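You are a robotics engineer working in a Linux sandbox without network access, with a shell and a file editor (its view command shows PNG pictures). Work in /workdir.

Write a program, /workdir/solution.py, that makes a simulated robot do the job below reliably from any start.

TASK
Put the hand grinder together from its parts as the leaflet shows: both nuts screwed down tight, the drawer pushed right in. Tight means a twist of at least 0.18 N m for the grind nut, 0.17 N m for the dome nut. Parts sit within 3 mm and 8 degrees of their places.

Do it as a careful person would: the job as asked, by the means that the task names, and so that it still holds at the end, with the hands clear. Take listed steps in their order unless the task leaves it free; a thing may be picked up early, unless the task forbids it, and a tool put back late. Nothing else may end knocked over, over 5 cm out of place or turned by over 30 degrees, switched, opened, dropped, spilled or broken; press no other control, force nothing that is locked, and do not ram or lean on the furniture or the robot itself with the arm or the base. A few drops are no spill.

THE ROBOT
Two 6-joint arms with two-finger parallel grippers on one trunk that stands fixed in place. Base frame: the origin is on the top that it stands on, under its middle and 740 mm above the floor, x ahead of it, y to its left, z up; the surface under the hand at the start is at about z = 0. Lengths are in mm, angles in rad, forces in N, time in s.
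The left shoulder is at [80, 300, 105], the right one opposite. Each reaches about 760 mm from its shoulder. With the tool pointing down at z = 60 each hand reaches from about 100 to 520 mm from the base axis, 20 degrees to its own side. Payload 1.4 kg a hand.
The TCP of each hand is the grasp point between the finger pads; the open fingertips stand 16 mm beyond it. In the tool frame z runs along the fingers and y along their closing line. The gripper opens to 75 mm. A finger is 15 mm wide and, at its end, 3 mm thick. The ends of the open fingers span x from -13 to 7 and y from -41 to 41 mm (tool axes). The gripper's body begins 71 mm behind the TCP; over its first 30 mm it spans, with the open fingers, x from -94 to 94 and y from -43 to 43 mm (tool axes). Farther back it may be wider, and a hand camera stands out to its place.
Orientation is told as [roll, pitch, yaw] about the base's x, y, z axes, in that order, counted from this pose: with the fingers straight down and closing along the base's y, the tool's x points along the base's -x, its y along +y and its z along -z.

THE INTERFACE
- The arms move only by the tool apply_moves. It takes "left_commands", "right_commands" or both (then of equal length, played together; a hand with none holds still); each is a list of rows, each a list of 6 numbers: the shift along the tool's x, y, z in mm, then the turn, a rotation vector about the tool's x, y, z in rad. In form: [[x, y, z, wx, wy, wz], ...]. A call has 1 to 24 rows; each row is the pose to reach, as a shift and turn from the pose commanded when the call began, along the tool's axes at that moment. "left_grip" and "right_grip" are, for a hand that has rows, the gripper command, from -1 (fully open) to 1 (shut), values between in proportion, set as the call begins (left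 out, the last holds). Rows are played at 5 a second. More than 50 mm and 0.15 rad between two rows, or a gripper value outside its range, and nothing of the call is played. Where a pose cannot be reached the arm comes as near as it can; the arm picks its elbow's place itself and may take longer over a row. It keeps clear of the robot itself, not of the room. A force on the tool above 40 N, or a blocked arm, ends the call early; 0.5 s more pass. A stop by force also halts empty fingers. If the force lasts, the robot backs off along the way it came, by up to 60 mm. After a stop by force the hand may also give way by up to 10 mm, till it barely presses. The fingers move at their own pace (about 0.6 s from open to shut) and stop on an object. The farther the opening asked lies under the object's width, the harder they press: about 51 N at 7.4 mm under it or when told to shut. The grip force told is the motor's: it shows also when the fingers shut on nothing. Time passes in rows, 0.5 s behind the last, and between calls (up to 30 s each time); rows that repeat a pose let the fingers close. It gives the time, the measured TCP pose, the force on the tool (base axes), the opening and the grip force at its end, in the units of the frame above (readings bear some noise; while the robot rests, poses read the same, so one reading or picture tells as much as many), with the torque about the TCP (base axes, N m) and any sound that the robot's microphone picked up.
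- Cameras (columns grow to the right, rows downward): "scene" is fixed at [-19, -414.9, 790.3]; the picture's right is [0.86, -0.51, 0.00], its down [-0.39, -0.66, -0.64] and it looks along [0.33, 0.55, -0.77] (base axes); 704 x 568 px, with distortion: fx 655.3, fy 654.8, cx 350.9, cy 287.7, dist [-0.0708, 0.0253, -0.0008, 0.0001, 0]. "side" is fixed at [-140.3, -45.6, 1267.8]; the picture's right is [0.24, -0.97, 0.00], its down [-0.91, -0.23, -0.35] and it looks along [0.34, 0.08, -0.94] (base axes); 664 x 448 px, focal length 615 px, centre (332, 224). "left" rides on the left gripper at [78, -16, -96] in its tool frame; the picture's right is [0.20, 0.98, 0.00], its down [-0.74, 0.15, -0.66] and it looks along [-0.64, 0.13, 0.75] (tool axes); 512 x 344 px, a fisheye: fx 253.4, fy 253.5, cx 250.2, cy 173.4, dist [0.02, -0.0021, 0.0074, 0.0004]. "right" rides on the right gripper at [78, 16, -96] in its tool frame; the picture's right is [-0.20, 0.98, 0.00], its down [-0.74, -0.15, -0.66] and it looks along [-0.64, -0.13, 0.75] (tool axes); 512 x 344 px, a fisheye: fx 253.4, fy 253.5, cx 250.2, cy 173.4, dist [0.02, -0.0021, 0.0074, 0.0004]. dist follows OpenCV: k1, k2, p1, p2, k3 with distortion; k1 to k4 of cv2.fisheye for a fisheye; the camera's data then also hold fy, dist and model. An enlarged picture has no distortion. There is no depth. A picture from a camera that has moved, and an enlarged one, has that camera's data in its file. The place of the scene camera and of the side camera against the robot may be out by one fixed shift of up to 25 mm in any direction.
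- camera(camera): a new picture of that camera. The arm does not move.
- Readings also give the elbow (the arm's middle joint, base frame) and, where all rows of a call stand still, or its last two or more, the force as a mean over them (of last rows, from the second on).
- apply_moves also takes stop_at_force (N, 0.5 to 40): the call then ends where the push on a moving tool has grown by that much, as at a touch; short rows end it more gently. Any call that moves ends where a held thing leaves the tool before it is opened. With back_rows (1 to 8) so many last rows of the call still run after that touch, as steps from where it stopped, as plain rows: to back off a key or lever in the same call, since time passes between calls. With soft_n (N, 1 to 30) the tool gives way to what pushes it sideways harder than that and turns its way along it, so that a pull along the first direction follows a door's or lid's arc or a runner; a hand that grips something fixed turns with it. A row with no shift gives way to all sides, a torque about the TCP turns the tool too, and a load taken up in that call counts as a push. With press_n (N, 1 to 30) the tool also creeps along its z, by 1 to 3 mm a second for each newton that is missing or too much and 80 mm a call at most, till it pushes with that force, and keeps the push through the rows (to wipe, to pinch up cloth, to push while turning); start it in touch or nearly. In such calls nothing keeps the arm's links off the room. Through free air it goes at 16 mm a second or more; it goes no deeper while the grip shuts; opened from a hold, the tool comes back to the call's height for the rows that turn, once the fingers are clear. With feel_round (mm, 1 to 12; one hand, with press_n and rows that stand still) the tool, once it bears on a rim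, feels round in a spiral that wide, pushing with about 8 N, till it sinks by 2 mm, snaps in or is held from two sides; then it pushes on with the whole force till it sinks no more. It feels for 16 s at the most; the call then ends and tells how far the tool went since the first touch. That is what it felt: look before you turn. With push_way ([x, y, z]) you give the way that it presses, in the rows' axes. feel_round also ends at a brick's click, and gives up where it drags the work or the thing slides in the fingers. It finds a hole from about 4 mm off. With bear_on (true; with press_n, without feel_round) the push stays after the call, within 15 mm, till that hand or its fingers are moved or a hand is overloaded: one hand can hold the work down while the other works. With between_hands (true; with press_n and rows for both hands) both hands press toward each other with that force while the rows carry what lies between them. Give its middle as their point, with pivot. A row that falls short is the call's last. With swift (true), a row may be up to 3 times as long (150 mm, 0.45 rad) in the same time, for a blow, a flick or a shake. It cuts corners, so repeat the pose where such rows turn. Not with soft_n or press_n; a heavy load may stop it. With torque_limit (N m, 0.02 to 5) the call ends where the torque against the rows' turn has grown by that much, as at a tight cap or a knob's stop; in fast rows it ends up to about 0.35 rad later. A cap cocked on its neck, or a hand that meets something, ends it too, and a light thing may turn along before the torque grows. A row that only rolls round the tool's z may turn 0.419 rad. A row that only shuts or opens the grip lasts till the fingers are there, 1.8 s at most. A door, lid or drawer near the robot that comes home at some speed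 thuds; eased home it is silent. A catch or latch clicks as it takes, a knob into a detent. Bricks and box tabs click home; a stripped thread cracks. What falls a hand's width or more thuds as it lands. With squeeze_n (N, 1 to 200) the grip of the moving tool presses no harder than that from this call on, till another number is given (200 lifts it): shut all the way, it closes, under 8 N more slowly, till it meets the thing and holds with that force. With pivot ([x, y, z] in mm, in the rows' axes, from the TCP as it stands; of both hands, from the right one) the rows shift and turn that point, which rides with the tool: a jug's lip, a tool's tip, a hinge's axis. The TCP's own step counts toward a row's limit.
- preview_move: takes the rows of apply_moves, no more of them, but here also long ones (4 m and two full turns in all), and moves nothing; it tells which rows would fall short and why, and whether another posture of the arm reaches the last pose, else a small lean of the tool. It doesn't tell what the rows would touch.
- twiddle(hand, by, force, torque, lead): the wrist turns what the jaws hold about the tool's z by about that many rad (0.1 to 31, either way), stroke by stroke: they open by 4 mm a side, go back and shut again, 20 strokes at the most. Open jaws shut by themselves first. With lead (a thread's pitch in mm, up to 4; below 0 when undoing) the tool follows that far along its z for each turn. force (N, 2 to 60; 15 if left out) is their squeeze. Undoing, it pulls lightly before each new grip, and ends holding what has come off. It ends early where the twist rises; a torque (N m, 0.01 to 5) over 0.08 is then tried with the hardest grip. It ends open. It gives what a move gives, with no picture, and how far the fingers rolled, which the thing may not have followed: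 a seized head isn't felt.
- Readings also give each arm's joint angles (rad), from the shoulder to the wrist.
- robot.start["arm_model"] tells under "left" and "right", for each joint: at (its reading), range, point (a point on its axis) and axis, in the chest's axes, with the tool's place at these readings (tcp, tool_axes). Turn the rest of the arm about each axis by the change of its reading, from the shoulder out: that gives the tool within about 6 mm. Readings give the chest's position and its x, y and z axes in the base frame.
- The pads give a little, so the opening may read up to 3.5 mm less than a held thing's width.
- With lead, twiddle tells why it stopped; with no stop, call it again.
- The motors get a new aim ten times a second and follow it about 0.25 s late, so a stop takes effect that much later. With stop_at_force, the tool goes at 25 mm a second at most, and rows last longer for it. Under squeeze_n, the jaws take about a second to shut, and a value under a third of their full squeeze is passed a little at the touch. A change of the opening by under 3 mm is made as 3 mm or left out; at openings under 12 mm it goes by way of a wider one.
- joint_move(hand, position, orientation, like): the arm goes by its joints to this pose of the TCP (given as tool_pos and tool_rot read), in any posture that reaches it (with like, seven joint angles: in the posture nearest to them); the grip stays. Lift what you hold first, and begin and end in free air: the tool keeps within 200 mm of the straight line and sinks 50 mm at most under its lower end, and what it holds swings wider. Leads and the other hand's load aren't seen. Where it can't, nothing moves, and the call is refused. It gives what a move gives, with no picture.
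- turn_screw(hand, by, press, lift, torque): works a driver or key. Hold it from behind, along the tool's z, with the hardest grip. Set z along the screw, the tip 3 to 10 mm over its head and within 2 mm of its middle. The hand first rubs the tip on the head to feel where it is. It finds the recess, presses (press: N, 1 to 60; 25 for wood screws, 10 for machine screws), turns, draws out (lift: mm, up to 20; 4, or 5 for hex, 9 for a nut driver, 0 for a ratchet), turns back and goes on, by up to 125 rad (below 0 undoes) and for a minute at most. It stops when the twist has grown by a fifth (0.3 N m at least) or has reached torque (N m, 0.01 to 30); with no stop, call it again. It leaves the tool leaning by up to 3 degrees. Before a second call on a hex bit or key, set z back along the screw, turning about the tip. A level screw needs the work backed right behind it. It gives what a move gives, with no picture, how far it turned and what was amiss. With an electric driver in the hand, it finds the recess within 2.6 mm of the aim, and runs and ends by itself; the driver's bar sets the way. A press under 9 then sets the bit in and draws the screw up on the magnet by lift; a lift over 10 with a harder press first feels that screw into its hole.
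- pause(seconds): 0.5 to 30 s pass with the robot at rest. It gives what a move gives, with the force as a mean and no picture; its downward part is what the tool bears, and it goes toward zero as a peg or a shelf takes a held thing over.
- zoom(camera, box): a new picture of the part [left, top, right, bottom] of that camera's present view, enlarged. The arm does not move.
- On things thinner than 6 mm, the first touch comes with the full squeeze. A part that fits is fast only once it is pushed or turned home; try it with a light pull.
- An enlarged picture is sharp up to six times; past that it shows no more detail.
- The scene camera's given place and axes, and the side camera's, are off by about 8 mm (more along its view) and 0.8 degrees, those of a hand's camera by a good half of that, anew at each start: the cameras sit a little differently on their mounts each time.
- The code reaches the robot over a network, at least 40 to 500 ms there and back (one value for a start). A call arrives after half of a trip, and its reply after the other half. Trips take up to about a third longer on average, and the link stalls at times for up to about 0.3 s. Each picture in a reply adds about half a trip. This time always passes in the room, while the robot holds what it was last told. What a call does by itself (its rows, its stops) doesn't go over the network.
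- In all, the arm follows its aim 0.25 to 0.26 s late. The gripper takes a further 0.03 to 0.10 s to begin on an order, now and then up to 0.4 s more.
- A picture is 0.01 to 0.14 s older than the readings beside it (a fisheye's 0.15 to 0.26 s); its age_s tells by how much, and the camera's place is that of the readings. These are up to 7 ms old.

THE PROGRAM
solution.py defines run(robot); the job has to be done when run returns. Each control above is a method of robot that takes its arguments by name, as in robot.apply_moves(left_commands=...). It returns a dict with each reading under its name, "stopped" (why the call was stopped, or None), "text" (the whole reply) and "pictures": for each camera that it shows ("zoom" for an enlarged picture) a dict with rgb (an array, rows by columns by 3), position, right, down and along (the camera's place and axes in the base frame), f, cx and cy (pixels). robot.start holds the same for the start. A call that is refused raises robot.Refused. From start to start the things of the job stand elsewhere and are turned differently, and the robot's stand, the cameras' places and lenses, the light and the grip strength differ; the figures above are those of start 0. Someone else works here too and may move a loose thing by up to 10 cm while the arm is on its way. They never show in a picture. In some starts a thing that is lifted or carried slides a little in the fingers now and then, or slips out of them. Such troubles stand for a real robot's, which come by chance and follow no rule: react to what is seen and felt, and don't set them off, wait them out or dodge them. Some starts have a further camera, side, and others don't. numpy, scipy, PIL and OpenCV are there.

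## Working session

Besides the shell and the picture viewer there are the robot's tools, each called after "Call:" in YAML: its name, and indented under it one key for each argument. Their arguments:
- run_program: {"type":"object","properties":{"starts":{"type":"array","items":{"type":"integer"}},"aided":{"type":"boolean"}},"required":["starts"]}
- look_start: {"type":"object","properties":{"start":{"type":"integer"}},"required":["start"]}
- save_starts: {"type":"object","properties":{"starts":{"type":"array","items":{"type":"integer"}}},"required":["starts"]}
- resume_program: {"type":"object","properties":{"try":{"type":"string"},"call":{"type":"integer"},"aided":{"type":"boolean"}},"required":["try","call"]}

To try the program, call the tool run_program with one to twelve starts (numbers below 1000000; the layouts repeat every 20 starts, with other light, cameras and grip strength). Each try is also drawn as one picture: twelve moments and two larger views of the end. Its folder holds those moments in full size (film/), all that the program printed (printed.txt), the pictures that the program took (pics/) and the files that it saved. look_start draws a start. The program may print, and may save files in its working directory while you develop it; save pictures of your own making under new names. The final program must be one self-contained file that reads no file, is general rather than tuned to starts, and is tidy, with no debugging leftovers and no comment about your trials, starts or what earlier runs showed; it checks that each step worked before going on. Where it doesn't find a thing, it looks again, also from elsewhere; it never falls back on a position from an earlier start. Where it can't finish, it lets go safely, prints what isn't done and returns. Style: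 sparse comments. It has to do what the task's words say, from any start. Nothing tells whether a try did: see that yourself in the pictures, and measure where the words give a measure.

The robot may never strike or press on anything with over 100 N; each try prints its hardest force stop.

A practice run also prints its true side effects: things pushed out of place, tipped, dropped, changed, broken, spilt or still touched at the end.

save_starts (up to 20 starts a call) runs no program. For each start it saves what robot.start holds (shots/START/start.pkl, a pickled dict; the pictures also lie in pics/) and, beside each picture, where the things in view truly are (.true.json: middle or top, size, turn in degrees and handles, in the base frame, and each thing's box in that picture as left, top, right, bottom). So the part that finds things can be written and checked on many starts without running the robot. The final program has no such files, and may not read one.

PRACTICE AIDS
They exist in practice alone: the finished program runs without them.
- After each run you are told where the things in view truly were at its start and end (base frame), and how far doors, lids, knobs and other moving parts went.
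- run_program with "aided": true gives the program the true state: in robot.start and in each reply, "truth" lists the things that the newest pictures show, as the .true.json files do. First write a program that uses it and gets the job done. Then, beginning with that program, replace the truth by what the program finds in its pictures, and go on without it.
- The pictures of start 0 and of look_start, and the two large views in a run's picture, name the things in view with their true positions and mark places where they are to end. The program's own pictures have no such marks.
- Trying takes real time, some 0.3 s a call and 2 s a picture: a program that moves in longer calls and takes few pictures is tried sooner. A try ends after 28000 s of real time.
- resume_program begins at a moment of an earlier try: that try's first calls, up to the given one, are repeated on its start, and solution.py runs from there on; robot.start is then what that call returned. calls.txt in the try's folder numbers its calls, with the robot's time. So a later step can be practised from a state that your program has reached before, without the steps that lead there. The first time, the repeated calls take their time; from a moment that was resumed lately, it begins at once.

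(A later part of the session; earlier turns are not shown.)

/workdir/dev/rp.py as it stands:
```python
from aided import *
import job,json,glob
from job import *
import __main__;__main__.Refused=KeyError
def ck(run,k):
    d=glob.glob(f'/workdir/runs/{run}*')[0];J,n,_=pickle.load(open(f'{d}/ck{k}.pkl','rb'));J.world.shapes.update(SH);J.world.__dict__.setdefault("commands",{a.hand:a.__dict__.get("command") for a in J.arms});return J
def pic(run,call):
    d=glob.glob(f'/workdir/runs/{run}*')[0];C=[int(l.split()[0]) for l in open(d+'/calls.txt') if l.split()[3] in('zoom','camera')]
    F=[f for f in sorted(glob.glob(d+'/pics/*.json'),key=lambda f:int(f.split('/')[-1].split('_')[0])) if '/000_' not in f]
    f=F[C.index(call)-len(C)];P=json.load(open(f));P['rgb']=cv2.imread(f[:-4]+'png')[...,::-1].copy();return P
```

Call:
run_program:
  starts: [148,150,151,152,153,154,155,156,157,158,159,160]

```text
start 148: the program ran to its end; ended at 1193 s after 584 calls; force stops 0; side effects: none; picture: runs/065_start148/film.png
truly, at the start (base frame, mm): hand grinder body middle [395.0, 67.0, 93.0], turned -94.0 degrees; cone burr middle [385.0, 269.0, 21.0], turned 103.0 degrees; ring burr middle [257.0, 97.0, 20.0], turned -3.0 degrees; copper hopper middle [267.0, 308.0, 36.0], turned 125.0 degrees; lock ring middle [253.0, 3.0, 15.0], turned 11.0 degrees; hand grinder crank middle [428.0, 163.0, 28.0], turned -9.0 degrees; hand grinder drawer middle [397.0, -124.0, 31.0], turned 18.0 degrees; grind nut middle [192.0, -7.0, 5.0], turned 104.0 degrees; dome nut middle [189.0, -139.0, 14.0], turned -97.0 degrees; green staff t-shirt middle [434.0, 511.0, 40.0], its own corners (two of the hem, then the upper outer ends) [[493.0, 400.0, 2.0], [315.0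, 533.0, 2.0], [320.0, 516.0, 19.0], [487.0, 510.0, 1.0]], the middle of its top edge [364.0, 570.0, 11.0], 14% lying open; grinder parts board middle [357.0, 70.0, 5.0], turned -94.0 degrees; grinder leaflet middle [622.0, 32.0, 133.0], turned -93.0 degrees
truly, at the end (base frame, mm): hand grinder body middle [395.0, 67.0, 93.0], turned -94.0 degrees; cone burr middle [392.0, 67.0, 85.0], turned 144.0 degrees; ring burr middle [391.0, 68.0, 84.0], turned 3.0 degrees; copper hopper middle [392.0, 67.0, 108.0], turned 88.0 degrees; lock ring middle [392.0, 68.0, 149.0], turned 34.0 degrees; hand grinder crank middle [390.0, 25.0, 172.0], turned -93.0 degrees; hand grinder drawer middle [369.0, 68.0, 45.0], turned -94.0 degrees; grind nut middle [392.0, 67.0, 139.0], turned 37.0 degrees; dome nut middle [392.0, 67.0, 176.0], turned 6.0 degrees; grinder parts board middle [357.0, 70.0, 5.0], turned -94.0 degrees
Done: the body turned to where it can be worked on
Done: the cone burr fitted
Done: the ring burr fitted
Done: the hopper fitted
Done: the grind nut fitted
Done: the grind nut tightened
Done: the lock ring fitted
Done: room made for the crank
Done: the crank fitted
Done: the dome nut fitted
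Done: the dome nut run down
Done: the crank lined up
Done: the dome nut tightened
Done: the crank checked
Done: the drawer fitted
Done: the drawer pushed in
Done: the crank checked again

start 150: the program ran to its end; ended at 1545 s after 655 calls; force stops 0; side effects: none; picture: runs/065_start150/film.png
truly, at the start (base frame, mm): hand grinder body middle [387.0, 105.0, 93.0], turned 135.0 degrees; cone burr middle [367.0, 426.0, 11.0], turned 27.0 degrees; ring burr middle [288.0, 293.0, 15.0], turned -76.0 degrees; copper hopper middle [536.0, 198.0, 36.0], turned -16.0 degrees; lock ring middle [320.0, 216.0, 15.0], turned -107.0 degrees; hand grinder crank middle [212.0, 117.0, 28.0], turned 129.0 degrees; hand grinder drawer middle [298.0, -31.0, 31.0], turned 61.0 degrees; grind nut middle [273.0, 189.0, 15.0], turned -179.0 degrees; dome nut middle [182.0, 8.0, 20.0], turned 127.0 degrees; grinder parts board middle [376.0, 154.0, 5.0], turned -130.0 degrees; grinder leaflet middle [493.0, -128.0, 133.0], turned -132.0 degrees; green staff t-shirt middle [724.0, 449.0, 40.0], its own corners (two of the hem, then the upper outer ends) [[702.0, 325.0, 2.0], [644.0, 539.0, 2.0], [637.0, 522.0, 19.0], [765.0, 416.0, 1.0]], the middle of its top edge [705.0, 538.0, 11.0], 14% lying open
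truly, at the end (base frame, mm): hand grinder body middle [395.0, 99.0, 93.0], turned -136.0 degrees; cone burr middle [393.0, 101.0, 85.0], turned -57.0 degrees; ring burr middle [393.0, 102.0, 84.0], turned 175.0 degrees; copper hopper middle [392.0, 102.0, 108.0], turned 45.0 degrees; lock ring middle [393.0, 102.0, 149.0], turned -120.0 degrees; hand grinder crank middle [362.0, 73.0, 172.0], turned -137.0 degrees; hand grinder drawer middle [377.0, 118.0, 45.0], turned -136.0 degrees; grind nut middle [393.0, 102.0, 139.0], turned 152.0 degrees; dome nut middle [393.0, 102.0, 176.0], turned 164.0 degrees; grinder leaflet middle [493.0, -128.0, 133.0], turned -132.0 degrees; grinder parts board middle [376.0, 154.0, 5.0], turned -130.0 degrees
Done: the body turned to where it can be worked on
Done: the cone burr fitted
Done: the ring burr fitted
Done: the hopper fitted
Done: the grind nut fitted
Done: the grind nut tightened
Done: the lock ring fitted
Done: room made for the crank
Done: the crank fitted
Done: the dome nut fitted
Done: the dome nut run down
Done: the crank lined up
Done: the dome nut tightened
Done: the crank checked
Done: the drawer fitted
Done: the drawer pushed in
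Done: the crank checked again

start 151: the program ran to its end; ended at 1817 s after 1084 calls; force stops 0; side effects: none; picture: runs/065_start151/film.png
truly, at the start (base frame, mm): hand grinder body middle [439.0, 20.0, 93.0], turned -87.0 degrees; cone burr middle [240.0, 177.0, 21.0], turned 100.0 degrees; ring burr middle [226.0, 238.0, 20.0], turned -30.0 degrees; copper hopper middle [211.0, 84.0, 36.0], turned 56.0 degrees; lock ring middle [264.0, -60.0, 15.0], turned 140.0 degrees; hand grinder crank middle [442.0, 154.0, 28.0], turned 161.0 degrees; hand grinder drawer middle [418.0, -119.0, 31.0], turned -88.0 degrees; grind nut middle [286.0, -4.0, 15.0], turned -12.0 degrees; dome nut middle [173.0, -150.0, 11.0], turned 104.0 degrees; green staff t-shirt middle [402.0, 467.0, 40.0], its own corners (two of the hem, then the upper outer ends) [[467.0, 359.0, 2.0], [283.0, 482.0, 2.0], [288.0, 465.0, 19.0], [455.0, 469.0, 1.0]], the middle of its top edge [329.0, 522.0, 11.0], 14% lying open; grinder parts board middle [341.0, 43.0, 5.0], turned -88.0 degrees; grinder leaflet middle [614.0, 13.0, 133.0], turned -90.0 degrees; label roll middle [824.0, 329.0, 189.0], turned 90.0 degrees
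truly, at the end (base frame, mm): hand grinder body middle [446.0, 34.0, 93.0], turned -107.0 degrees; cone burr middle [443.0, 35.0, 85.0], turned 123.0 degrees; ring burr middle [443.0, 35.0, 84.0], turned -49.0 degrees; copper hopper middle [443.0, 35.0, 108.0], turned 76.0 degrees; lock ring middle [443.0, 36.0, 149.0], turned 123.0 degrees; hand grinder crank middle [426.0, 73.0, 172.0], turned 114.0 degrees; hand grinder drawer middle [277.0, 107.0, 31.0], turned -119.0 degrees; grind nut middle [442.0, 35.0, 139.0], turned -51.0 degrees; dome nut middle [442.0, 35.0, 176.0], turned -178.0 degrees; grinder parts board middle [343.0, 43.0, 5.0], turned -88.0 degrees; green staff t-shirt middle [402.0, 467.0, 40.0], its own corners (two of the hem, then the upper outer ends) [[467.0, 359.0, 2.0], [283.0, 482.0, 2.0], [288.0, 465.0, 19.0], [455.0, 469.0, 1.0]], the middle of its top edge [329.0, 522.0, 11.0], 14% lying open
Done: the body turned to where it can be worked on
Done: the cone burr fitted
Done: the ring burr fitted
Done: the hopper fitted
Trying again: the grind nut does not show between the fingers
Trying again: the grind nut is not where it was
Done: the grind nut fitted
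Done: the grind nut tightened
Done: the lock ring fitted
Done: room made for the crank
Done: the crank fitted
Done: the dome nut fitted
Done: the dome nut run down
Done: the crank lined up
Done: the dome nut tightened
Done: the crank checked
Trying again: the drawer does not go on
Trying again: the drawer does not go on
Trying again: the drawer does not go on
Trying again: the drawer went astray
Trying again: the drawer went astray
Trying again: the drawer went astray
Trying again: the drawer went astray
Trying again: the drawer went astray
Trying again: the drawer went astray
Stopped, as it did not work in several tries. Not done: the drawer fitted; the drawer pushed in; the crank checked again

start 152: the program ran to its end; ended at 1228 s after 573 calls; force stops 0; side effects: none; picture: runs/065_start152/film.png
truly, at the start (base frame, mm): hand grinder body middle [382.0, 20.0, 93.0], turned 170.0 degrees; cone burr middle [219.0, 159.0, 21.0], turned -94.0 degrees; ring burr middle [299.0, 255.0, 20.0], turned 123.0 degrees; copper hopper middle [388.0, 168.0, 36.0], turned -94.0 degrees; lock ring middle [259.0, 4.0, 15.0], turned 51.0 degrees; hand grinder crank middle [192.0, -158.0, 28.0], turned -6.0 degrees; hand grinder drawer middle [378.0, -151.0, 31.0], turned -139.0 degrees; grind nut middle [242.0, -83.0, 15.0], turned -24.0 degrees; dome nut middle [246.0, -206.0, 20.0], turned -94.0 degrees; green staff t-shirt middle [411.0, 442.0, 40.0], its own corners (two of the hem, then the upper outer ends) [[475.0, 334.0, 2.0], [292.0, 459.0, 2.0], [298.0, 442.0, 19.0], [464.0, 444.0, 1.0]], the middle of its top edge [339.0, 499.0, 11.0], 14% lying open; grinder leaflet middle [603.0, 92.0, 133.0], turned -91.0 degrees; grinder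 parts board middle [326.0, 12.0, 5.0], turned -94.0 degrees
truly, at the end (base frame, mm): hand grinder body middle [382.0, 20.0, 93.0], turned 169.0 degrees; cone burr middle [383.0, 24.0, 85.0], turned -121.0 degrees; ring burr middle [383.0, 24.0, 84.0], turned 76.0 degrees; copper hopper middle [383.0, 24.0, 108.0], turned 171.0 degrees; lock ring middle [384.0, 24.0, 149.0], turned 72.0 degrees; hand grinder crank middle [342.0, 33.0, 172.0], turned 167.0 degrees; hand grinder drawer middle [387.0, 46.0, 45.0], turned 170.0 degrees; grind nut middle [383.0, 24.0, 139.0], turned -11.0 degrees; dome nut middle [383.0, 24.0, 176.0], turned -53.0 degrees; green staff t-shirt middle [411.0, 442.0, 40.0], its own corners (two of the hem, then the upper outer ends) [[475.0, 334.0, 2.0], [292.0, 459.0, 2.0], [298.0, 442.0, 19.0], [464.0, 444.0, 1.0]], the middle of its top edge [339.0, 499.0, 11.0], 14% lying open; grinder parts board middle [326.0, 12.0, 5.0], turned -94.0 degrees
Done: the body turned to where it can be worked on
Done: the cone burr fitted
Done: the ring burr fitted
Done: the hopper fitted
Done: the grind nut fitted
Done: the grind nut tightened
Done: the lock ring fitted
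Done: room made for the crank
Done: the crank fitted
Done: the dome nut fitted
Done: the dome nut run down
Done: the crank lined up
Done: the dome nut tightened
Done: the crank checked
Done: the drawer fitted
Done: the drawer pushed in
Done: the crank checked again

start 153: the program ran to its end; ended at 1111 s after 564 calls; force stops 0; side effects: none; picture: runs/065_start153/film.png
truly, at the start (base frame, mm): hand grinder body middle [383.0, 98.0, 93.0], turned -15.0 degrees; cone burr middle [366.0, 323.0, 21.0], turned 59.0 degrees; ring burr middle [284.0, 252.0, 20.0], turned 19.0 degrees; copper hopper middle [380.0, 237.0, 36.0], turned -91.0 degrees; lock ring middle [166.0, -123.0, 5.0], turned 8.0 degrees; hand grinder crank middle [181.0, -8.0, 28.0], turned -161.0 degrees; hand grinder drawer middle [397.0, -124.0, 31.0], turned -167.0 degrees; grind nut middle [275.0, 28.0, 15.0], turned 92.0 degrees; dome nut middle [240.0, -160.0, 20.0], turned -119.0 degrees; green staff t-shirt middle [392.0, 519.0, 40.0], its own corners (two of the hem, then the upper outer ends) [[455.0, 410.0, 2.0], [273.0, 537.0, 2.0], [278.0, 520.0, 19.0], [445.0, 520.0, 1.0]], the middle of its top edge [320.0, 576.0, 11.0], 14% lying open; grinder parts board middle [326.0, 78.0, 5.0], turned -91.0 degrees; grinder leaflet middle [590.0, 11.0, 133.0], turned -93.0 degrees; label roll middle [811.0, 372.0, 189.0], turned 89.0 degrees; coffee filter bag middle [806.0, 139.0, 168.0], turned 100.0 degrees
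truly, at the end (base frame, mm): hand grinder body middle [383.0, 98.0, 93.0], turned -15.0 degrees; cone burr middle [382.0, 94.0, 85.0], turned 56.0 degrees; ring burr middle [381.0, 94.0, 84.0], turned -34.0 degrees; copper hopper middle [382.0, 94.0, 108.0], turned 166.0 degrees; lock ring middle [382.0, 95.0, 149.0], turned 31.0 degrees; hand grinder crank middle [423.0, 83.0, 172.0], turned -16.0 degrees; hand grinder drawer middle [377.0, 72.0, 45.0], turned -15.0 degrees; grind nut middle [382.0, 94.0, 139.0], turned 72.0 degrees; dome nut middle [382.0, 94.0, 176.0], turned -88.0 degrees; grinder parts board middle [327.0, 78.0, 5.0], turned -91.0 degrees; green staff t-shirt middle [392.0, 519.0, 40.0], its own corners (two of the hem, then the upper outer ends) [[455.0, 410.0, 2.0], [273.0, 537.0, 2.0], [278.0, 520.0, 19.0], [445.0, 520.0, 1.0]], the middle of its top edge [320.0, 576.0, 11.0], 14% lying open
Done: the body turned to where it can be worked on
Done: the cone burr fitted
Done: the ring burr fitted
Done: the hopper fitted
Done: the grind nut fitted
Done: the grind nut tightened
Done: the lock ring fitted
Done: room made for the crank
Done: the crank fitted
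Done: the dome nut fitted
Done: the dome nut run down
Done: the crank lined up
Done: the dome nut tightened
Done: the crank checked
Done: the drawer fitted
Done: the drawer pushed in
Done: the crank checked again

start 154: the program ran to its end; ended at 1396 s after 605 calls; force stops 0; side effects: none; picture: runs/065_start154/film.png
truly, at the start (base frame, mm): hand grinder body middle [419.0, 69.0, 93.0], turned -83.0 degrees; cone burr middle [324.0, 96.0, 21.0], turned 161.0 degrees; ring burr middle [152.0, 163.0, 15.0], turned -110.0 degrees; copper hopper middle [345.0, 196.0, 36.0], turned -79.0 degrees; lock ring middle [240.0, 70.0, 15.0], turned -63.0 degrees; hand grinder crank middle [308.0, -172.0, 28.0], turned -84.0 degrees; hand grinder drawer middle [401.0, -138.0, 31.0], turned -102.0 degrees; grind nut middle [208.0, -59.0, 15.0], turned -28.0 degrees; dome nut middle [219.0, -225.0, 20.0], turned 53.0 degrees; green staff t-shirt middle [341.0, 445.0, 40.0], its own corners (two of the hem, then the upper outer ends) [[416.0, 344.0, 2.0], [221.0, 448.0, 2.0], [228.0, 432.0, 19.0], [393.0, 452.0, 1.0]], the middle of its top edge [263.0, 492.0, 11.0], 14% lying open; grinder parts board middle [327.0, -12.0, 5.0], turned -84.0 degrees; grinder leaflet middle [600.0, -5.0, 133.0], turned -84.0 degrees; label printer cover middle [775.0, 454.0, 246.0], turned to -0.0 degrees (shut 0.0, open 100.0)
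truly, at the end (base frame, mm): hand grinder body middle [420.0, 69.0, 93.0], turned -83.0 degrees; cone burr middle [416.0, 68.0, 85.0], turned 141.0 degrees; ring burr middle [416.0, 68.0, 84.0], turned 150.0 degrees; copper hopper middle [416.0, 69.0, 108.0], turned -81.0 degrees; lock ring middle [416.0, 69.0, 149.0], turned -59.0 degrees; hand grinder crank middle [420.0, 27.0, 172.0], turned -85.0 degrees; hand grinder drawer middle [393.0, 66.0, 45.0], turned -83.0 degrees; grind nut middle [416.0, 69.0, 139.0], turned -6.0 degrees; dome nut middle [416.0, 69.0, 176.0], turned 61.0 degrees; green staff t-shirt middle [341.0, 445.0, 40.0], its own corners (two of the hem, then the upper outer ends) [[416.0, 344.0, 2.0], [221.0, 448.0, 2.0], [228.0, 432.0, 19.0], [393.0, 452.0, 1.0]], the middle of its top edge [263.0, 492.0, 11.0], 14% lying open; grinder parts board middle [328.0, -12.0, 5.0], turned -84.0 degrees
truly, parts that move: label printer cover turns from 0 (shut) to 100 (open) degrees: -0 at the start, -0 to -0 on the way, -0 at the end
Done: the body turned to where it can be worked on
Done: the cone burr fitted
Done: the ring burr fitted
Done: the hopper fitted
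Done: the grind nut fitted
Done: the grind nut tightened
Done: the lock ring fitted
Done: room made for the crank
Trying again: a part slipped out of the right hand
Done: the crank fitted
Done: the dome nut fitted
Done: the dome nut run down
Done: the crank lined up
Done: the dome nut tightened
Done: the crank checked
Done: the drawer fitted
Done: the drawer pushed in
Done: the crank checked again

start 155: the program ran to its end; ended at 1172 s after 562 calls; force stops 0; side effects: none; picture: runs/065_start155/film.png
truly, at the start (base frame, mm): hand grinder body middle [358.0, 114.0, 93.0], turned -1.0 degrees; cone burr middle [180.0, -87.0, 21.0], turned -108.0 degrees; ring burr middle [244.0, 112.0, 20.0], turned 114.0 degrees; copper hopper middle [220.0, 305.0, 36.0], turned 83.0 degrees; lock ring middle [179.0, 61.0, 15.0], turned -15.0 degrees; hand grinder crank middle [270.0, -77.0, 28.0], turned -94.0 degrees; hand grinder drawer middle [363.0, -117.0, 31.0], turned 75.0 degrees; grind nut middle [164.0, -14.0, 13.0], turned -108.0 degrees; dome nut middle [201.0, -134.0, 20.0], turned -94.0 degrees; grinder leaflet middle [614.0, 173.0, 133.0], turned -96.0 degrees; green staff t-shirt middle [447.0, 532.0, 40.0], its own corners (two of the hem, then the upper outer ends) [[499.0, 417.0, 2.0], [330.0, 561.0, 2.0], [334.0, 544.0, 19.0], [500.0, 528.0, 1.0]], the middle of its top edge [381.0, 595.0, 11.0], 14% lying open; grinder parts board middle [315.0, 77.0, 5.0], turned -94.0 degrees
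truly, at the end (base frame, mm): hand grinder body middle [358.0, 114.0, 93.0], turned -1.0 degrees; cone burr middle [359.0, 110.0, 85.0], turned -60.0 degrees; ring burr middle [358.0, 111.0, 84.0], turned 106.0 degrees; copper hopper middle [358.0, 111.0, 108.0], turned 1.0 degrees; lock ring middle [358.0, 111.0, 149.0], turned 15.0 degrees; hand grinder crank middle [400.0, 109.0, 172.0], turned -2.0 degrees; hand grinder drawer middle [359.0, 88.0, 45.0], turned -1.0 degrees; grind nut middle [358.0, 111.0, 139.0], turned 120.0 degrees; dome nut middle [358.0, 111.0, 176.0], turned -63.0 degrees; grinder parts board middle [315.0, 77.0, 5.0], turned -94.0 degrees; grinder leaflet middle [614.0, 173.0, 133.0], turned -96.0 degrees
Done: the body turned to where it can be worked on
Done: the cone burr fitted
Done: the ring burr fitted
Done: the hopper fitted
Done: the grind nut fitted
Done: the grind nut tightened
Done: the lock ring fitted
Done: room made for the crank
Done: the crank fitted
Done: the dome nut fitted
Done: the dome nut run down
Done: the crank lined up
Done: the dome nut tightened
Done: the crank checked
Done: the drawer fitted
Done: the drawer pushed in
Done: the crank checked again

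start 156: the program ran to its end; ended at 1324 s after 737 calls; force stops 0; side effects: none; picture: runs/065_start156/film.png
truly, at the start (base frame, mm): hand grinder body middle [370.0, 90.0, 93.0], turned -88.0 degrees; cone burr middle [328.0, 187.0, 21.0], turned 23.0 degrees; ring burr middle [398.0, 222.0, 20.0], turned -168.0 degrees; copper hopper middle [249.0, 110.0, 36.0], turned -94.0 degrees; lock ring middle [216.0, 34.0, 15.0], turned 133.0 degrees; hand grinder crank middle [234.0, 255.0, 28.0], turned 5.0 degrees; hand grinder drawer middle [394.0, -60.0, 31.0], turned 2.0 degrees; grind nut middle [280.0, -4.0, 15.0], turned 158.0 degrees; dome nut middle [183.0, -124.0, 14.0], turned 91.0 degrees; grinder parts board middle [332.0, 89.0, 5.0], turned -88.0 degrees; green staff t-shirt middle [414.0, 535.0, 40.0], its own corners (two of the hem, then the upper outer ends) [[477.0, 426.0, 2.0], [296.0, 554.0, 2.0], [301.0, 537.0, 19.0], [467.0, 536.0, 1.0]], the middle of its top edge [343.0, 592.0, 11.0], 14% lying open; grinder leaflet middle [613.0, 76.0, 133.0], turned -92.0 degrees; label roll middle [832.0, 385.0, 189.0], turned 88.0 degrees
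truly, at the end (base frame, mm): hand grinder body middle [371.0, 90.0, 93.0], turned -89.0 degrees; cone burr middle [367.0, 90.0, 85.0], turned 78.0 degrees; ring burr middle [367.0, 90.0, 84.0], turned -147.0 degrees; copper hopper middle [367.0, 89.0, 108.0], turned -87.0 degrees; lock ring middle [368.0, 90.0, 149.0], turned 145.0 degrees; hand grinder crank middle [368.0, 48.0, 172.0], turned -90.0 degrees; hand grinder drawer middle [345.0, 89.0, 45.0], turned -88.0 degrees; grind nut middle [367.0, 90.0, 139.0], turned -179.0 degrees; dome nut middle [367.0, 90.0, 176.0], turned 178.0 degrees; grinder parts board middle [332.0, 89.0, 5.0], turned -88.0 degrees
Done: the body turned to where it can be worked on
Done: the cone burr fitted
Done: the ring burr fitted
Trying again: a part slipped out of the left hand
Done: the hopper fitted
Done: the grind nut fitted
Done: the grind nut tightened
Done: the lock ring fitted
Done: room made for the crank
Trying again: no clear way for the right arm
Done: the crank fitted
Done: the dome nut fitted
Done: the dome nut run down
Done: the crank lined up
Done: the dome nut tightened
Done: the crank checked
Done: the drawer fitted
Done: the drawer pushed in
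Done: the crank checked again

start 157: the program ran to its end; ended at 1247 s after 578 calls; force stops 0; side effects: none; picture: runs/065_start157/film.png
truly, at the start (base frame, mm): hand grinder body middle [363.0, -5.0, 93.0], turned -82.0 degrees; cone burr middle [263.0, -25.0, 21.0], turned 173.0 degrees; ring burr middle [238.0, 147.0, 20.0], turned 85.0 degrees; copper hopper middle [399.0, 211.0, 36.0], turned -169.0 degrees; lock ring middle [276.0, -189.0, 15.0], turned 159.0 degrees; hand grinder crank middle [312.0, -171.0, 28.0], turned -82.0 degrees; hand grinder drawer middle [418.0, -164.0, 31.0], turned -82.0 degrees; grind nut middle [194.0, -72.0, 15.0], turned 55.0 degrees; dome nut middle [256.0, -240.0, 20.0], turned -82.0 degrees; green staff t-shirt middle [338.0, 461.0, 40.0], its own corners (two of the hem, then the upper outer ends) [[415.0, 361.0, 2.0], [218.0, 462.0, 2.0], [225.0, 446.0, 19.0], [390.0, 469.0, 1.0]], the middle of its top edge [259.0, 507.0, 11.0], 14% lying open; grinder parts board middle [325.0, -11.0, 5.0], turned -82.0 degrees; grinder leaflet middle [600.0, -8.0, 133.0], turned -82.0 degrees; coffee filter bag middle [798.0, 139.0, 168.0], turned 108.0 degrees; label printer cover middle [772.0, 476.0, 246.0], turned to -0.0 degrees (shut 0.0, open 100.0)
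truly, at the end (base frame, mm): hand grinder body middle [364.0, -6.0, 93.0], turned -82.0 degrees; cone burr middle [360.0, -7.0, 85.0], turned -162.0 degrees; ring burr middle [360.0, -6.0, 84.0], turned 64.0 degrees; copper hopper middle [360.0, -6.0, 108.0], turned 100.0 degrees; lock ring middle [360.0, -5.0, 149.0], turned -145.0 degrees; hand grinder crank middle [368.0, -48.0, 172.0], turned -80.0 degrees; hand grinder drawer middle [337.0, -8.0, 45.0], turned -82.0 degrees; grind nut middle [360.0, -6.0, 139.0], turned 76.0 degrees; dome nut middle [360.0, -6.0, 176.0], turned -122.0 degrees; green staff t-shirt middle [338.0, 461.0, 40.0], its own corners (two of the hem, then the upper outer ends) [[415.0, 361.0, 2.0], [218.0, 462.0, 2.0], [225.0, 446.0, 19.0], [390.0, 469.0, 1.0]], the middle of its top edge [259.0, 507.0, 11.0], 14% lying open; grinder parts board middle [325.0, -11.0, 5.0], turned -82.0 degrees
truly, parts that move: label printer cover turns from 0 (shut) to 100 (open) degrees: -0 at the start, -0 to -0 on the way, -0 at the end
Done: the body turned to where it can be worked on
Trying again: the cone burr is not where it was
Done: the cone burr fitted
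Done: the ring burr fitted
Done: the hopper fitted
Done: the grind nut fitted
Done: the grind nut tightened
Done: the lock ring fitted
Done: room made for the crank
Done: the crank fitted
Trying again: a part slipped out of the right hand
Done: the dome nut fitted
Done: the dome nut run down
Done: the crank lined up
Done: the dome nut tightened
Done: the crank checked
Trying again: a part slipped out of the left hand
Done: the drawer fitted
Done: the drawer pushed in
Done: the crank checked again

start 158: the program ran to its end; ended at 1278 s after 562 calls; force stops 0; side effects: none; picture: runs/065_start158/film.png
truly, at the start (base frame, mm): hand grinder body middle [344.0, 57.0, 93.0], turned 9.0 degrees; cone burr middle [196.0, 134.0, 21.0], turned 26.0 degrees; ring burr middle [283.0, 221.0, 20.0], turned -153.0 degrees; copper hopper middle [204.0, -99.0, 36.0], turned -24.0 degrees; lock ring middle [228.0, 63.0, 15.0], turned 137.0 degrees; hand grinder crank middle [293.0, -133.0, 28.0], turned -90.0 degrees; hand grinder drawer middle [399.0, -117.0, 31.0], turned 126.0 degrees; grind nut middle [206.0, 9.0, 15.0], turned -160.0 degrees; dome nut middle [201.0, -197.0, 20.0], turned -21.0 degrees; green staff t-shirt middle [372.0, 486.0, 40.0], its own corners (two of the hem, then the upper outer ends) [[442.0, 381.0, 2.0], [252.0, 495.0, 2.0], [258.0, 478.0, 19.0], [424.0, 490.0, 1.0]], the middle of its top edge [296.0, 537.0, 11.0], 14% lying open; grinder parts board middle [328.0, 24.0, 5.0], turned -90.0 degrees; grinder leaflet middle [598.0, -13.0, 133.0], turned -89.0 degrees; label roll middle [799.0, 367.0, 189.0], turned 93.0 degrees; coffee filter bag middle [810.0, 134.0, 168.0], turned 104.0 degrees
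truly, at the end (base frame, mm): hand grinder body middle [345.0, 57.0, 93.0], turned 9.0 degrees; cone burr middle [345.0, 53.0, 85.0], turned 13.0 degrees; ring burr middle [345.0, 53.0, 84.0], turned 174.0 degrees; copper hopper middle [344.0, 54.0, 108.0], turned 11.0 degrees; lock ring middle [344.0, 54.0, 149.0], turned 142.0 degrees; hand grinder crank middle [387.0, 61.0, 172.0], turned 10.0 degrees; hand grinder drawer middle [349.0, 31.0, 45.0], turned 9.0 degrees; grind nut middle [345.0, 54.0, 139.0], turned 166.0 degrees; dome nut middle [345.0, 54.0, 176.0], turned -3.0 degrees; grinder parts board middle [328.0, 24.0, 5.0], turned -90.0 degrees; green staff t-shirt middle [372.0, 486.0, 40.0], its own corners (two of the hem, then the upper outer ends) [[442.0, 381.0, 2.0], [252.0, 495.0, 2.0], [258.0, 478.0, 19.0], [424.0, 490.0, 1.0]], the middle of its top edge [296.0, 537.0, 11.0], 14% lying open
Done: the body turned to where it can be worked on
Done: the cone burr fitted
Done: the ring burr fitted
Done: the hopper fitted
Done: the grind nut fitted
Done: the grind nut tightened
Done: the lock ring fitted
Done: room made for the crank
Done: the crank fitted
Done: the dome nut fitted
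Done: the dome nut run down
Done: the crank lined up
Done: the dome nut tightened
Done: the crank checked
Done: the drawer fitted
Done: the drawer pushed in
Done: the crank checked again

start 159: the program ran to its end; ended at 1531 s after 634 calls; force stops 0; side effects: none; picture: runs/065_start159/film.png
truly, at the start (base frame, mm): hand grinder body middle [362.0, 4.0, 93.0], turned -175.0 degrees; cone burr middle [200.0, 132.0, 16.0], turned -105.0 degrees; ring burr middle [242.0, 225.0, 20.0], turned 98.0 degrees; copper hopper middle [372.0, 156.0, 36.0], turned -98.0 degrees; lock ring middle [238.0, 1.0, 15.0], turned -178.0 degrees; hand grinder crank middle [298.0, -147.0, 28.0], turned -94.0 degrees; hand grinder drawer middle [403.0, -163.0, 31.0], turned -94.0 degrees; grind nut middle [207.0, -87.0, 15.0], turned -85.0 degrees; dome nut middle [254.0, -186.0, 20.0], turned 120.0 degrees; green staff t-shirt middle [428.0, 449.0, 40.0], its own corners (two of the hem, then the upper outer ends) [[489.0, 339.0, 2.0], [309.0, 469.0, 2.0], [315.0, 451.0, 19.0], [481.0, 449.0, 1.0]], the middle of its top edge [357.0, 507.0, 11.0], 14% lying open; grinder parts board middle [345.0, 7.0, 5.0], turned -94.0 degrees; grinder leaflet middle [617.0, -8.0, 133.0], turned -90.0 degrees
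truly, at the end (base frame, mm): hand grinder body middle [364.0, 2.0, 93.0], turned -175.0 degrees; cone burr middle [364.0, 6.0, 85.0], turned 134.0 degrees; ring burr middle [363.0, 5.0, 84.0], turned 125.0 degrees; copper hopper middle [364.0, 5.0, 108.0], turned -176.0 degrees; lock ring middle [364.0, 6.0, 149.0], turned 174.0 degrees; hand grinder crank middle [322.0, 5.0, 172.0], turned -179.0 degrees; hand grinder drawer middle [362.0, 28.0, 45.0], turned -175.0 degrees; grind nut middle [364.0, 6.0, 139.0], turned -84.0 degrees; dome nut middle [364.0, 6.0, 176.0], turned 139.0 degrees; green staff t-shirt middle [428.0, 449.0, 40.0], its own corners (two of the hem, then the upper outer ends) [[489.0, 339.0, 2.0], [309.0, 469.0, 2.0], [315.0, 451.0, 19.0], [481.0, 449.0, 1.0]], the middle of its top edge [357.0, 507.0, 11.0], 14% lying open; grinder parts board middle [346.0, 6.0, 5.0], turned -94.0 degrees
truly, parts that move: label printer cover turns from 0 (shut) to 100 (open) degrees: -0 at the start, -0 to -0 on the way, -0 at the end
Done: the body turned to where it can be worked on
Done: the cone burr fitted
Done: the ring burr fitted
Trying again: the hopper is not where it was
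Done: the hopper fitted
Trying again: a part slipped out of the left hand
Done: the grind nut fitted
Done: the grind nut tightened
Done: the lock ring fitted
Done: room made for the crank
Trying again: a part slipped out of the left hand
Done: the crank fitted
Done: the dome nut fitted
Done: the dome nut run down
Done: the crank lined up
Done: the dome nut tightened
Done: the crank checked
Done: the drawer fitted
Done: the drawer pushed in
Done: the crank checked again

start 160: the program ran to its end; ended at 1308 s after 664 calls; force stops 0; side effects: none; picture: runs/065_start160/film.png
truly, at the start (base frame, mm): hand grinder body middle [395.0, 14.0, 93.0], turned 139.0 degrees; cone burr middle [224.0, 151.0, 21.0], turned 167.0 degrees; ring burr middle [305.0, 310.0, 17.0], turned 61.0 degrees; copper hopper middle [458.0, 165.0, 36.0], turned 120.0 degrees; lock ring middle [220.0, -65.0, 15.0], turned -154.0 degrees; hand grinder crank middle [228.0, 59.0, 28.0], turned 90.0 degrees; hand grinder drawer middle [371.0, -134.0, 31.0], turned -101.0 degrees; grind nut middle [191.0, -27.0, 15.0], turned 0.0 degrees; dome nut middle [198.0, -176.0, 20.0], turned 154.0 degrees; green staff t-shirt middle [462.0, 492.0, 40.0], its own corners (two of the hem, then the upper outer ends) [[515.0, 377.0, 2.0], [345.0, 520.0, 2.0], [349.0, 502.0, 19.0], [515.0, 488.0, 1.0]], the middle of its top edge [395.0, 555.0, 11.0], 14% lying open; grinder parts board middle [333.0, 42.0, 5.0], turned -101.0 degrees; grinder leaflet middle [629.0, 44.0, 133.0], turned -95.0 degrees
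truly, at the end (base frame, mm): hand grinder body middle [392.0, 13.0, 93.0], turned -137.0 degrees; cone burr middle [389.0, 16.0, 85.0], turned -148.0 degrees; ring burr middle [389.0, 15.0, 84.0], turned 2.0 degrees; copper hopper middle [389.0, 16.0, 108.0], turned 45.0 degrees; lock ring middle [390.0, 15.0, 149.0], turned -166.0 degrees; hand grinder crank middle [356.0, -11.0, 172.0], turned -143.0 degrees; hand grinder drawer middle [375.0, 32.0, 45.0], turned -137.0 degrees; grind nut middle [390.0, 15.0, 139.0], turned -22.0 degrees; dome nut middle [390.0, 15.0, 176.0], turned -173.0 degrees; grinder parts board middle [334.0, 42.0, 5.0], turned -101.0 degrees
Done: the body turned to where it can be worked on
Done: the cone burr fitted
Done: the ring burr fitted
Done: the hopper fitted
Trying again: a part slipped out of the left hand
Done: the grind nut fitted
Done: the grind nut tightened
Done: the lock ring fitted
Done: room made for the crank
Trying again: a part slipped out of the left hand
Done: the crank fitted
Done: the dome nut fitted
Done: the dome nut run down
Done: the crank lined up
Done: the dome nut tightened
Done: the crank checked
Done: the drawer fitted
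Done: the drawer pushed in
Done: the crank checked again
```

View /workdir/runs/065_start151/film.png

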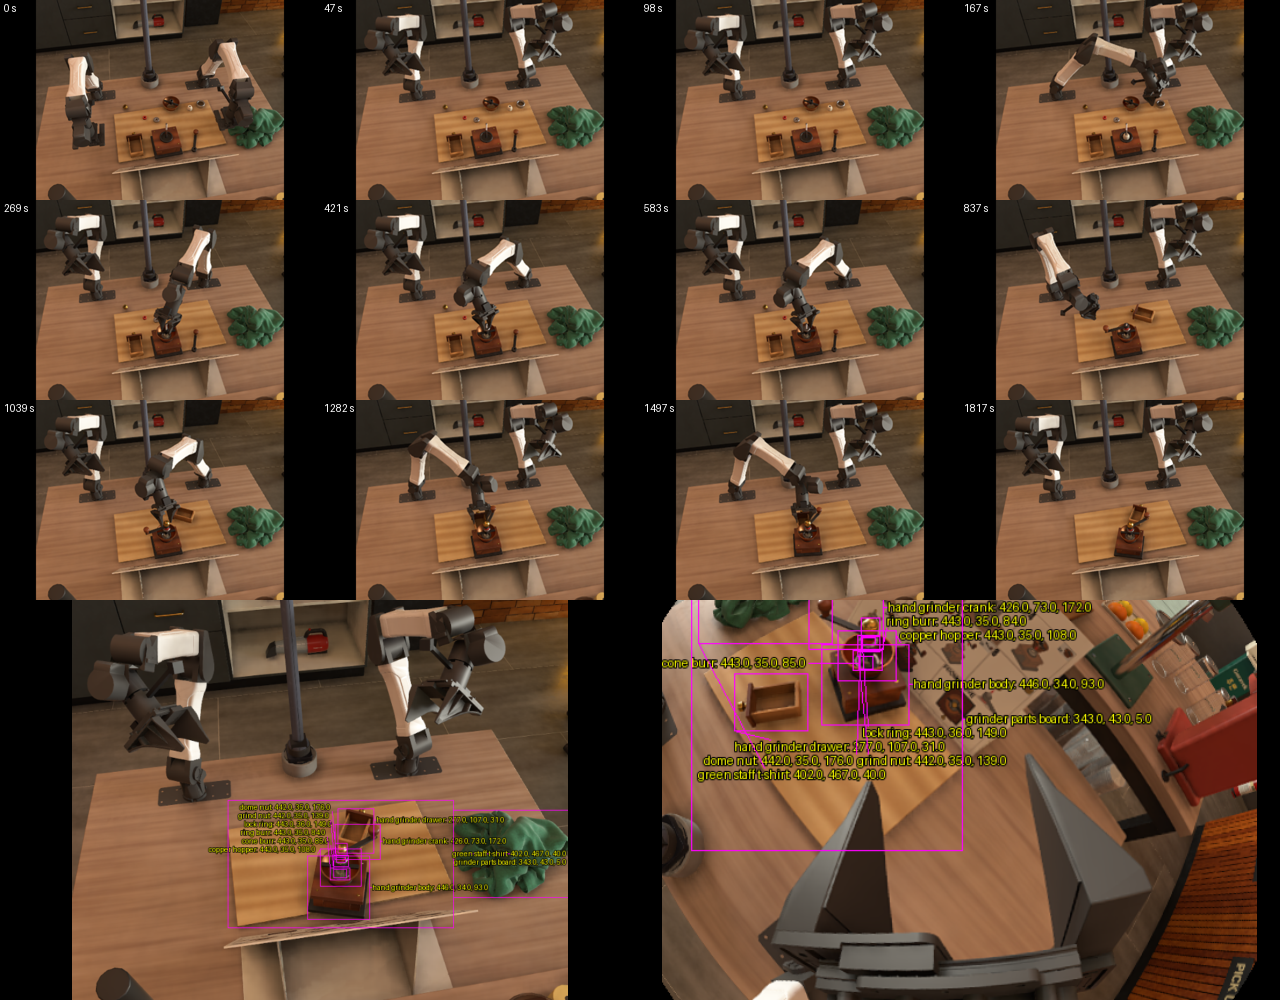

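```bash
cd /workdir; ls runs/065_start151 runs/065_start151/film; ls runs/065_start151/pics | grep png | awk -F_ '$1>=500 && $1<720' | tr '\n' ' '; sed -n 520,560p runs/065_start151/calls.txt | cut -c1-100; cat dev/sh.py; cat dev/stub; cat dev/live.py
```

```text
runs/065_start151:
calls.txt
film
film.png
pics
printed.txt
solution.py

runs/065_start151/film:
00_0s.png
01_47s.png
02_98s.png
03_167s.png
04_269s.png
05_421s.png
06_583s.png
07_837s.png
08_1039s.png
09_1282s.png
10_1497s.png
11_1817s.png
503_zoom.png 521_zoom.png 540_zoom.png 560_zoom.png 561_zoom.png 562_zoom.png 563_zoom.png 566_zoom.png 567_zoom.png 568_zoom.png 569_zoom.png 572_zoom.png 573_zoom.png 585_zoom.png 586_zoom.png 587_zoom.png 588_zoom.png 590_zoom.png 594_zoom.png 613_zoom.png 618_zoom.png 619_zoom.png 620_zoom.png 621_zoom.png 623_zoom.png 624_zoom.png 625_zoom.png 626_zoom.png 627_zoom.png 629_zoom.png 632_zoom.png 641_zoom.png 642_zoom.png 644_zoom.png 645_zoom.png 646_zoom.png 654_zoom.png 655_zoom.png 669_zoom.png 670_zoom.png 717_zoom.png 718_zoom.png 520 1105.6 s apply_moves
521 1105.7 s zoom
522 1106.0 s zoom
523 1107.5 s apply_moves
524 1108.5 s apply_moves
525 1111.7 s apply_moves
526 1112.9 s apply_moves
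527 1113.9 s apply_moves
528 1114.9 s apply_moves
529 1115.8 s apply_moves
530 1117.6 s apply_moves
531 1119.0 s apply_moves
532 1124.4 s apply_moves
533 1125.2 s apply_moves
534 1125.3 s zoom
535 1125.5 s zoom
536 1125.7 s zoom
537 1126.0 s zoom
538 1132.6 s apply_moves
539 1132.7 s zoom
540 1133.6 s apply_moves
541 1135.0 s apply_moves
542 1138.4 s apply_moves
543 1138.5 s zoom
544 1140.1 s apply_moves
545 1141.1 s apply_moves
546 1143.3 s apply_moves
547 1148.9 s apply_moves
548 1153.7 s apply_moves
549 1155.9 s apply_moves
550 1160.7 s apply_moves
551 1165.5 s apply_moves
552 1167.7 s apply_moves
553 1172.8 s apply_moves
554 1177.6 s apply_moves
555 1179.4 s apply_moves
556 1182.3 s apply_moves
557 1184.5 s apply_moves
558 1186.3 s apply_moves
559 1188.1 s apply_moves
560 1190.1 s apply_moves
from rp import *
run=sys.argv[1];mont([pic(run,int(c))['rgb'] for c in sys.argv[4:]],'/workdir/pics/m.png',int(sys.argv[2]),float(sys.argv[3]))
#!/bin/bash
# dev/stub [RUN N [STOP]] : point solution.py at the dev wrapper
a="";[ -n "$1" ] && [ "$1" != - ] && a=",'/workdir/$(ls -d runs/$1*)/ck$2.pkl'";[ -n "$3" ] && a="$a,stop=$3"
printf "import sys;sys.path.insert(0,'/workdir/dev')\nimport live\ndef run(robot): live.quiet(robot$a)\n" > /workdir/solution.py
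# dev wrapper: traces, checkpoints after each step, resume from a checkpoint
import os;os.environ['OMP_NUM_THREADS']=os.environ['OPENBLAS_NUM_THREADS']='1'
from aided import *
import job,core,traceback
cv2.setNumThreads(1)
class Count:
    def __init__(s,r,n=0): s.r=r;s.n=n;s.start=r.start;s.Refused=r.Refused
    def __getattr__(s,k):
        def f(**a): s.n+=1;return getattr(s.r,k)(**a)
        return f
def run(robot,resume=None,stop=None):
    R=Count(robot);ims=[];os.makedirs('tr',exist_ok=True);sheet=[0]
    def flush():
        if ims: mont(ims,'tr/%02d.jpg'%sheet[0],8);sheet[0]+=1;ims.clear()
    def hook(c,n,view,shape,T,score):
        ims.append(label(draw(view,[(shape,T)],170),'%d %s %s %.2f'%(R.n,c[:2],n[:5],score)))
        if len(ims)==32: flush()
    core.TRACES[:]=[hook];moves=[];play=job.Arm.play
    def logged(a,*x,**k):
        r=play(a,*x,**k);moves.append((R.n,a.hand,core.solve_joints(a.hand,a.command),{k[len(a.hand)+1:]:v for k,v in a.world.reply.items() if k.startswith(a.hand)}));return r
    job.Arm.play=logged
    if resume:
        J,R.n,k0=pickle.load(open(resume,'rb'));J.world.robot=R;J.__dict__.setdefault("crank_clamped_at",np.inf);J.world.__dict__.setdefault("commands",{a.hand:a.__dict__.get("command") for a in J.arms});J.world.shapes.update({n:Shape(p) for n,p in PIECES.items()})
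        steps=list(J.steps());J.steps=lambda:steps[k0:];J.survey.begin=lambda:True
    else: J=job.Job(R);k0=0
    k=[k0];retry=J.retry
    def again(step,*a,**kw):
        if step.__name__ in('begin','<lambda>'): return retry(step,*a,**kw)
        saved={x:J.__dict__.pop(x) for x in('retry','steps') if x in J.__dict__};J.survey.__dict__.pop('begin',0);J.world.robot=None
        ov,J.survey.overviews=J.survey.overviews,{};L=J.world.lenses;J.world.lenses={c:{**p,'rgb':np.zeros(p['rgb'].shape[:2]+(0,))} for c,p in L.items()};sh,J.world.shapes=J.world.shapes,{}
        J.world.reply={x:v for x,v in J.world.reply.items() if x!='pictures'}
        pickle.dump((J,R.n,k[0]),open('ck%d.pkl'%k[0],'wb'));J.__dict__.update(saved);J.world.robot=R;J.survey.overviews=ov;J.world.lenses=L;J.world.shapes=sh
        print('#### step',k[0],step.__name__,a,'call',R.n,'cpu',round(time.process_time()),flush=True)
        if k[0]==stop: raise KeyboardInterrupt
        k[0]+=1;return retry(step,*a,**kw)
    J.retry=again
    try: J.run()
    except KeyboardInterrupt: pass
    finally: flush();pickle.dump(moves,open('moves.pkl','wb'))
def quiet(robot,*a,**k):
    with open('log.txt','w') as f,contextlib.redirect_stdout(f):
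        try: run(robot,*a,**k)
        except Exception: traceback.print_exc(file=f)
    L=open('log.txt').read().split('\n');print('\n'.join(list(dict.fromkeys(l[:70] for l in L if l.startswith(('Trying','Stopped','Trace'))))[:5]+[l[:70] for l in L[-2:] if not l.startswith('Stopped')]))
```

```bash
cd /workdir; sed -n 556,700p runs/065_start151/calls.txt | awk '{printf "%s%s ",$1,substr($4,1,1)}'; echo; cd dev; python3 sh.py 065_start151 5 .6 585 586 587 588 590 594 613 618 619 620 621 623 624 625 626 627 629 632 641 642; python3 -c "
from PIL import Image;print(Image.open('/workdir/pics/m.png').size)"
```

```text
556a 557a 558a 559a 560a 561z 562a 563a 564a 565a 566z 567z 568z 569z 570a 571z 572z 573z 574z 575z 576a 577z 578a 579z 580a 581a 582a 583a 584a 585a 586a 587a 588z 589z 590a 591z 592z 593z 594a 595a 596a 597a 598a 599a 600a 601z 602z 603a 604a 605a 606a 607a 608a 609a 610a 611a 612a 613a 614a 615a 616z 617z 618a 619a 620a 621a 622a 623a 624a 625a 626a 627a 628a 629a 630a 631a 632a 633a 634a 635a 636a 637a 638a 639a 640a 641a 642a 643a 644a 645a 646a 647a 648a 649a 650a 651a 652a 653a 654a 655a 656a 657a 658a 659a 660a 661a 662a 663z 664z 665a 666a 667a 668a 669a 670a 671a 672a 673a 674a 675a 676a 677a 678a 679a 680a 681a 682a 683a 684a 685a 686a 687a 688a 689a 690a 691a 692a 693a 694a 695a 696a 697a 698a 699a 700a 
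(1360, 850)Traceback (most recent call last):
  File "/workdir/dev/sh.py", line 2, in <module>
    run=sys.argv[1];mont([pic(run,int(c))['rgb'] for c in sys.argv[4:]],'/workdir/pics/m.png',int(sys.argv[2]),float(sys.argv[3]))
                          ~~~^^^^^^^^^^^^
  File "/workdir/dev/rp.py", line 10, in pic
    f=F[C.index(call)-len(C)];P=json.load(open(f));P['rgb']=cv2.imread(f[:-4]+'png')[...,::-1].copy();return P
        ~~~~~~~^^^^^^
ValueError: 585 is not in list
```

View /workdir/pics/m.png

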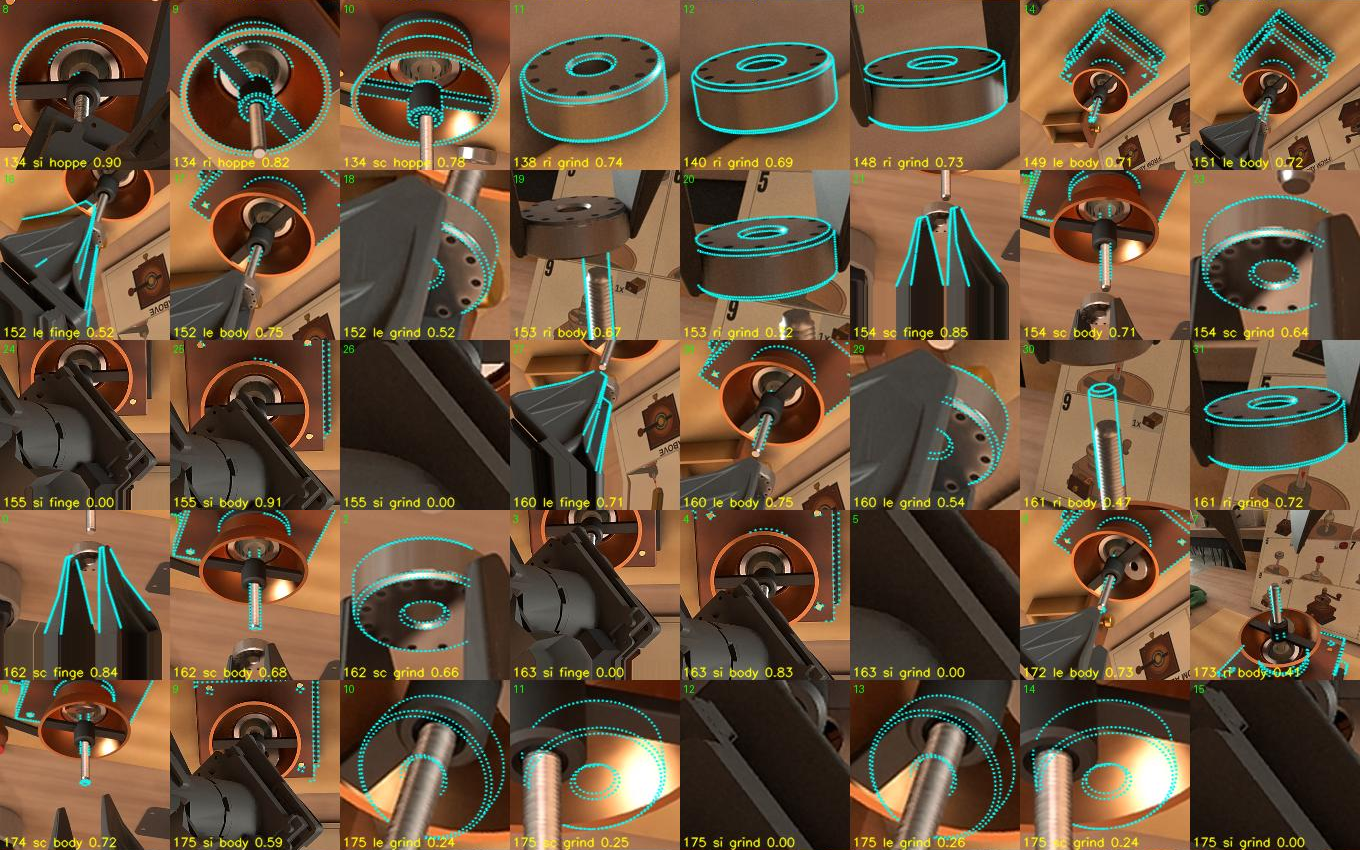

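```bash
cd /workdir; cat dev/rp.py | head -14; ls runs/065_start151/pics | grep -c png; grep -c -E 'zoom|camera' runs/065_start151/calls.txt; awk '$1>555 && ($4=="zoom"||$4=="camera"){printf "%s ",$1}' runs/065_start151/calls.txt; cd dev; python3 sh.py 065_start151 6 .5 571 572 573 574 575 577 579 588 589 591 592 593 601 602 616 617 663 664; python3 -c "
from PIL import Image;print(Image.open('/workdir/pics/m.png').size)"
```

```text
from aided import *
import job,json,glob
from job import *
import __main__;__main__.Refused=KeyError
def ck(run,k):
    d=glob.glob(f'/workdir/runs/{run}*')[0];J,n,_=pickle.load(open(f'{d}/ck{k}.pkl','rb'));J.world.shapes.update(SH);J.world.__dict__.setdefault("commands",{a.hand:a.__dict__.get("command") for a in J.arms});return J
def pic(run,call):
    d=glob.glob(f'/workdir/runs/{run}*')[0];C=[int(l.split()[0]) for l in open(d+'/calls.txt') if l.split()[3] in('zoom','camera')]
    F=[f for f in sorted(glob.glob(d+'/pics/*.json'),key=lambda f:int(f.split('/')[-1].split('_')[0])) if '/000_' not in f]
    f=F[C.index(call)-len(C)];P=json.load(open(f));P['rgb']=cv2.imread(f[:-4]+'png')[...,::-1].copy();return P
296
292
561 566 567 568 569 571 572 573 574 575 577 579 588 589 591 592 593 601 602 616 617 663 664 706 707 709 710 711 712 720 721 735 736 776 777 778 779 822 823 825 826 827 828 836 837 851 852 889 890 891 892 941 943 948 951 953 962 963 965 966 967 972 973 980 981 983 984 985 990 991 1000 1001 1003 1004 1005 1006 1010 1011 1020 1021 1023 1024 1025 1026 1030 1031 1040 1041 1043 1044 1045 1046 1050 1051 1059 1060 1062 1063 1064 1065 1069 1070 1078 1083 (2112, 855)
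```

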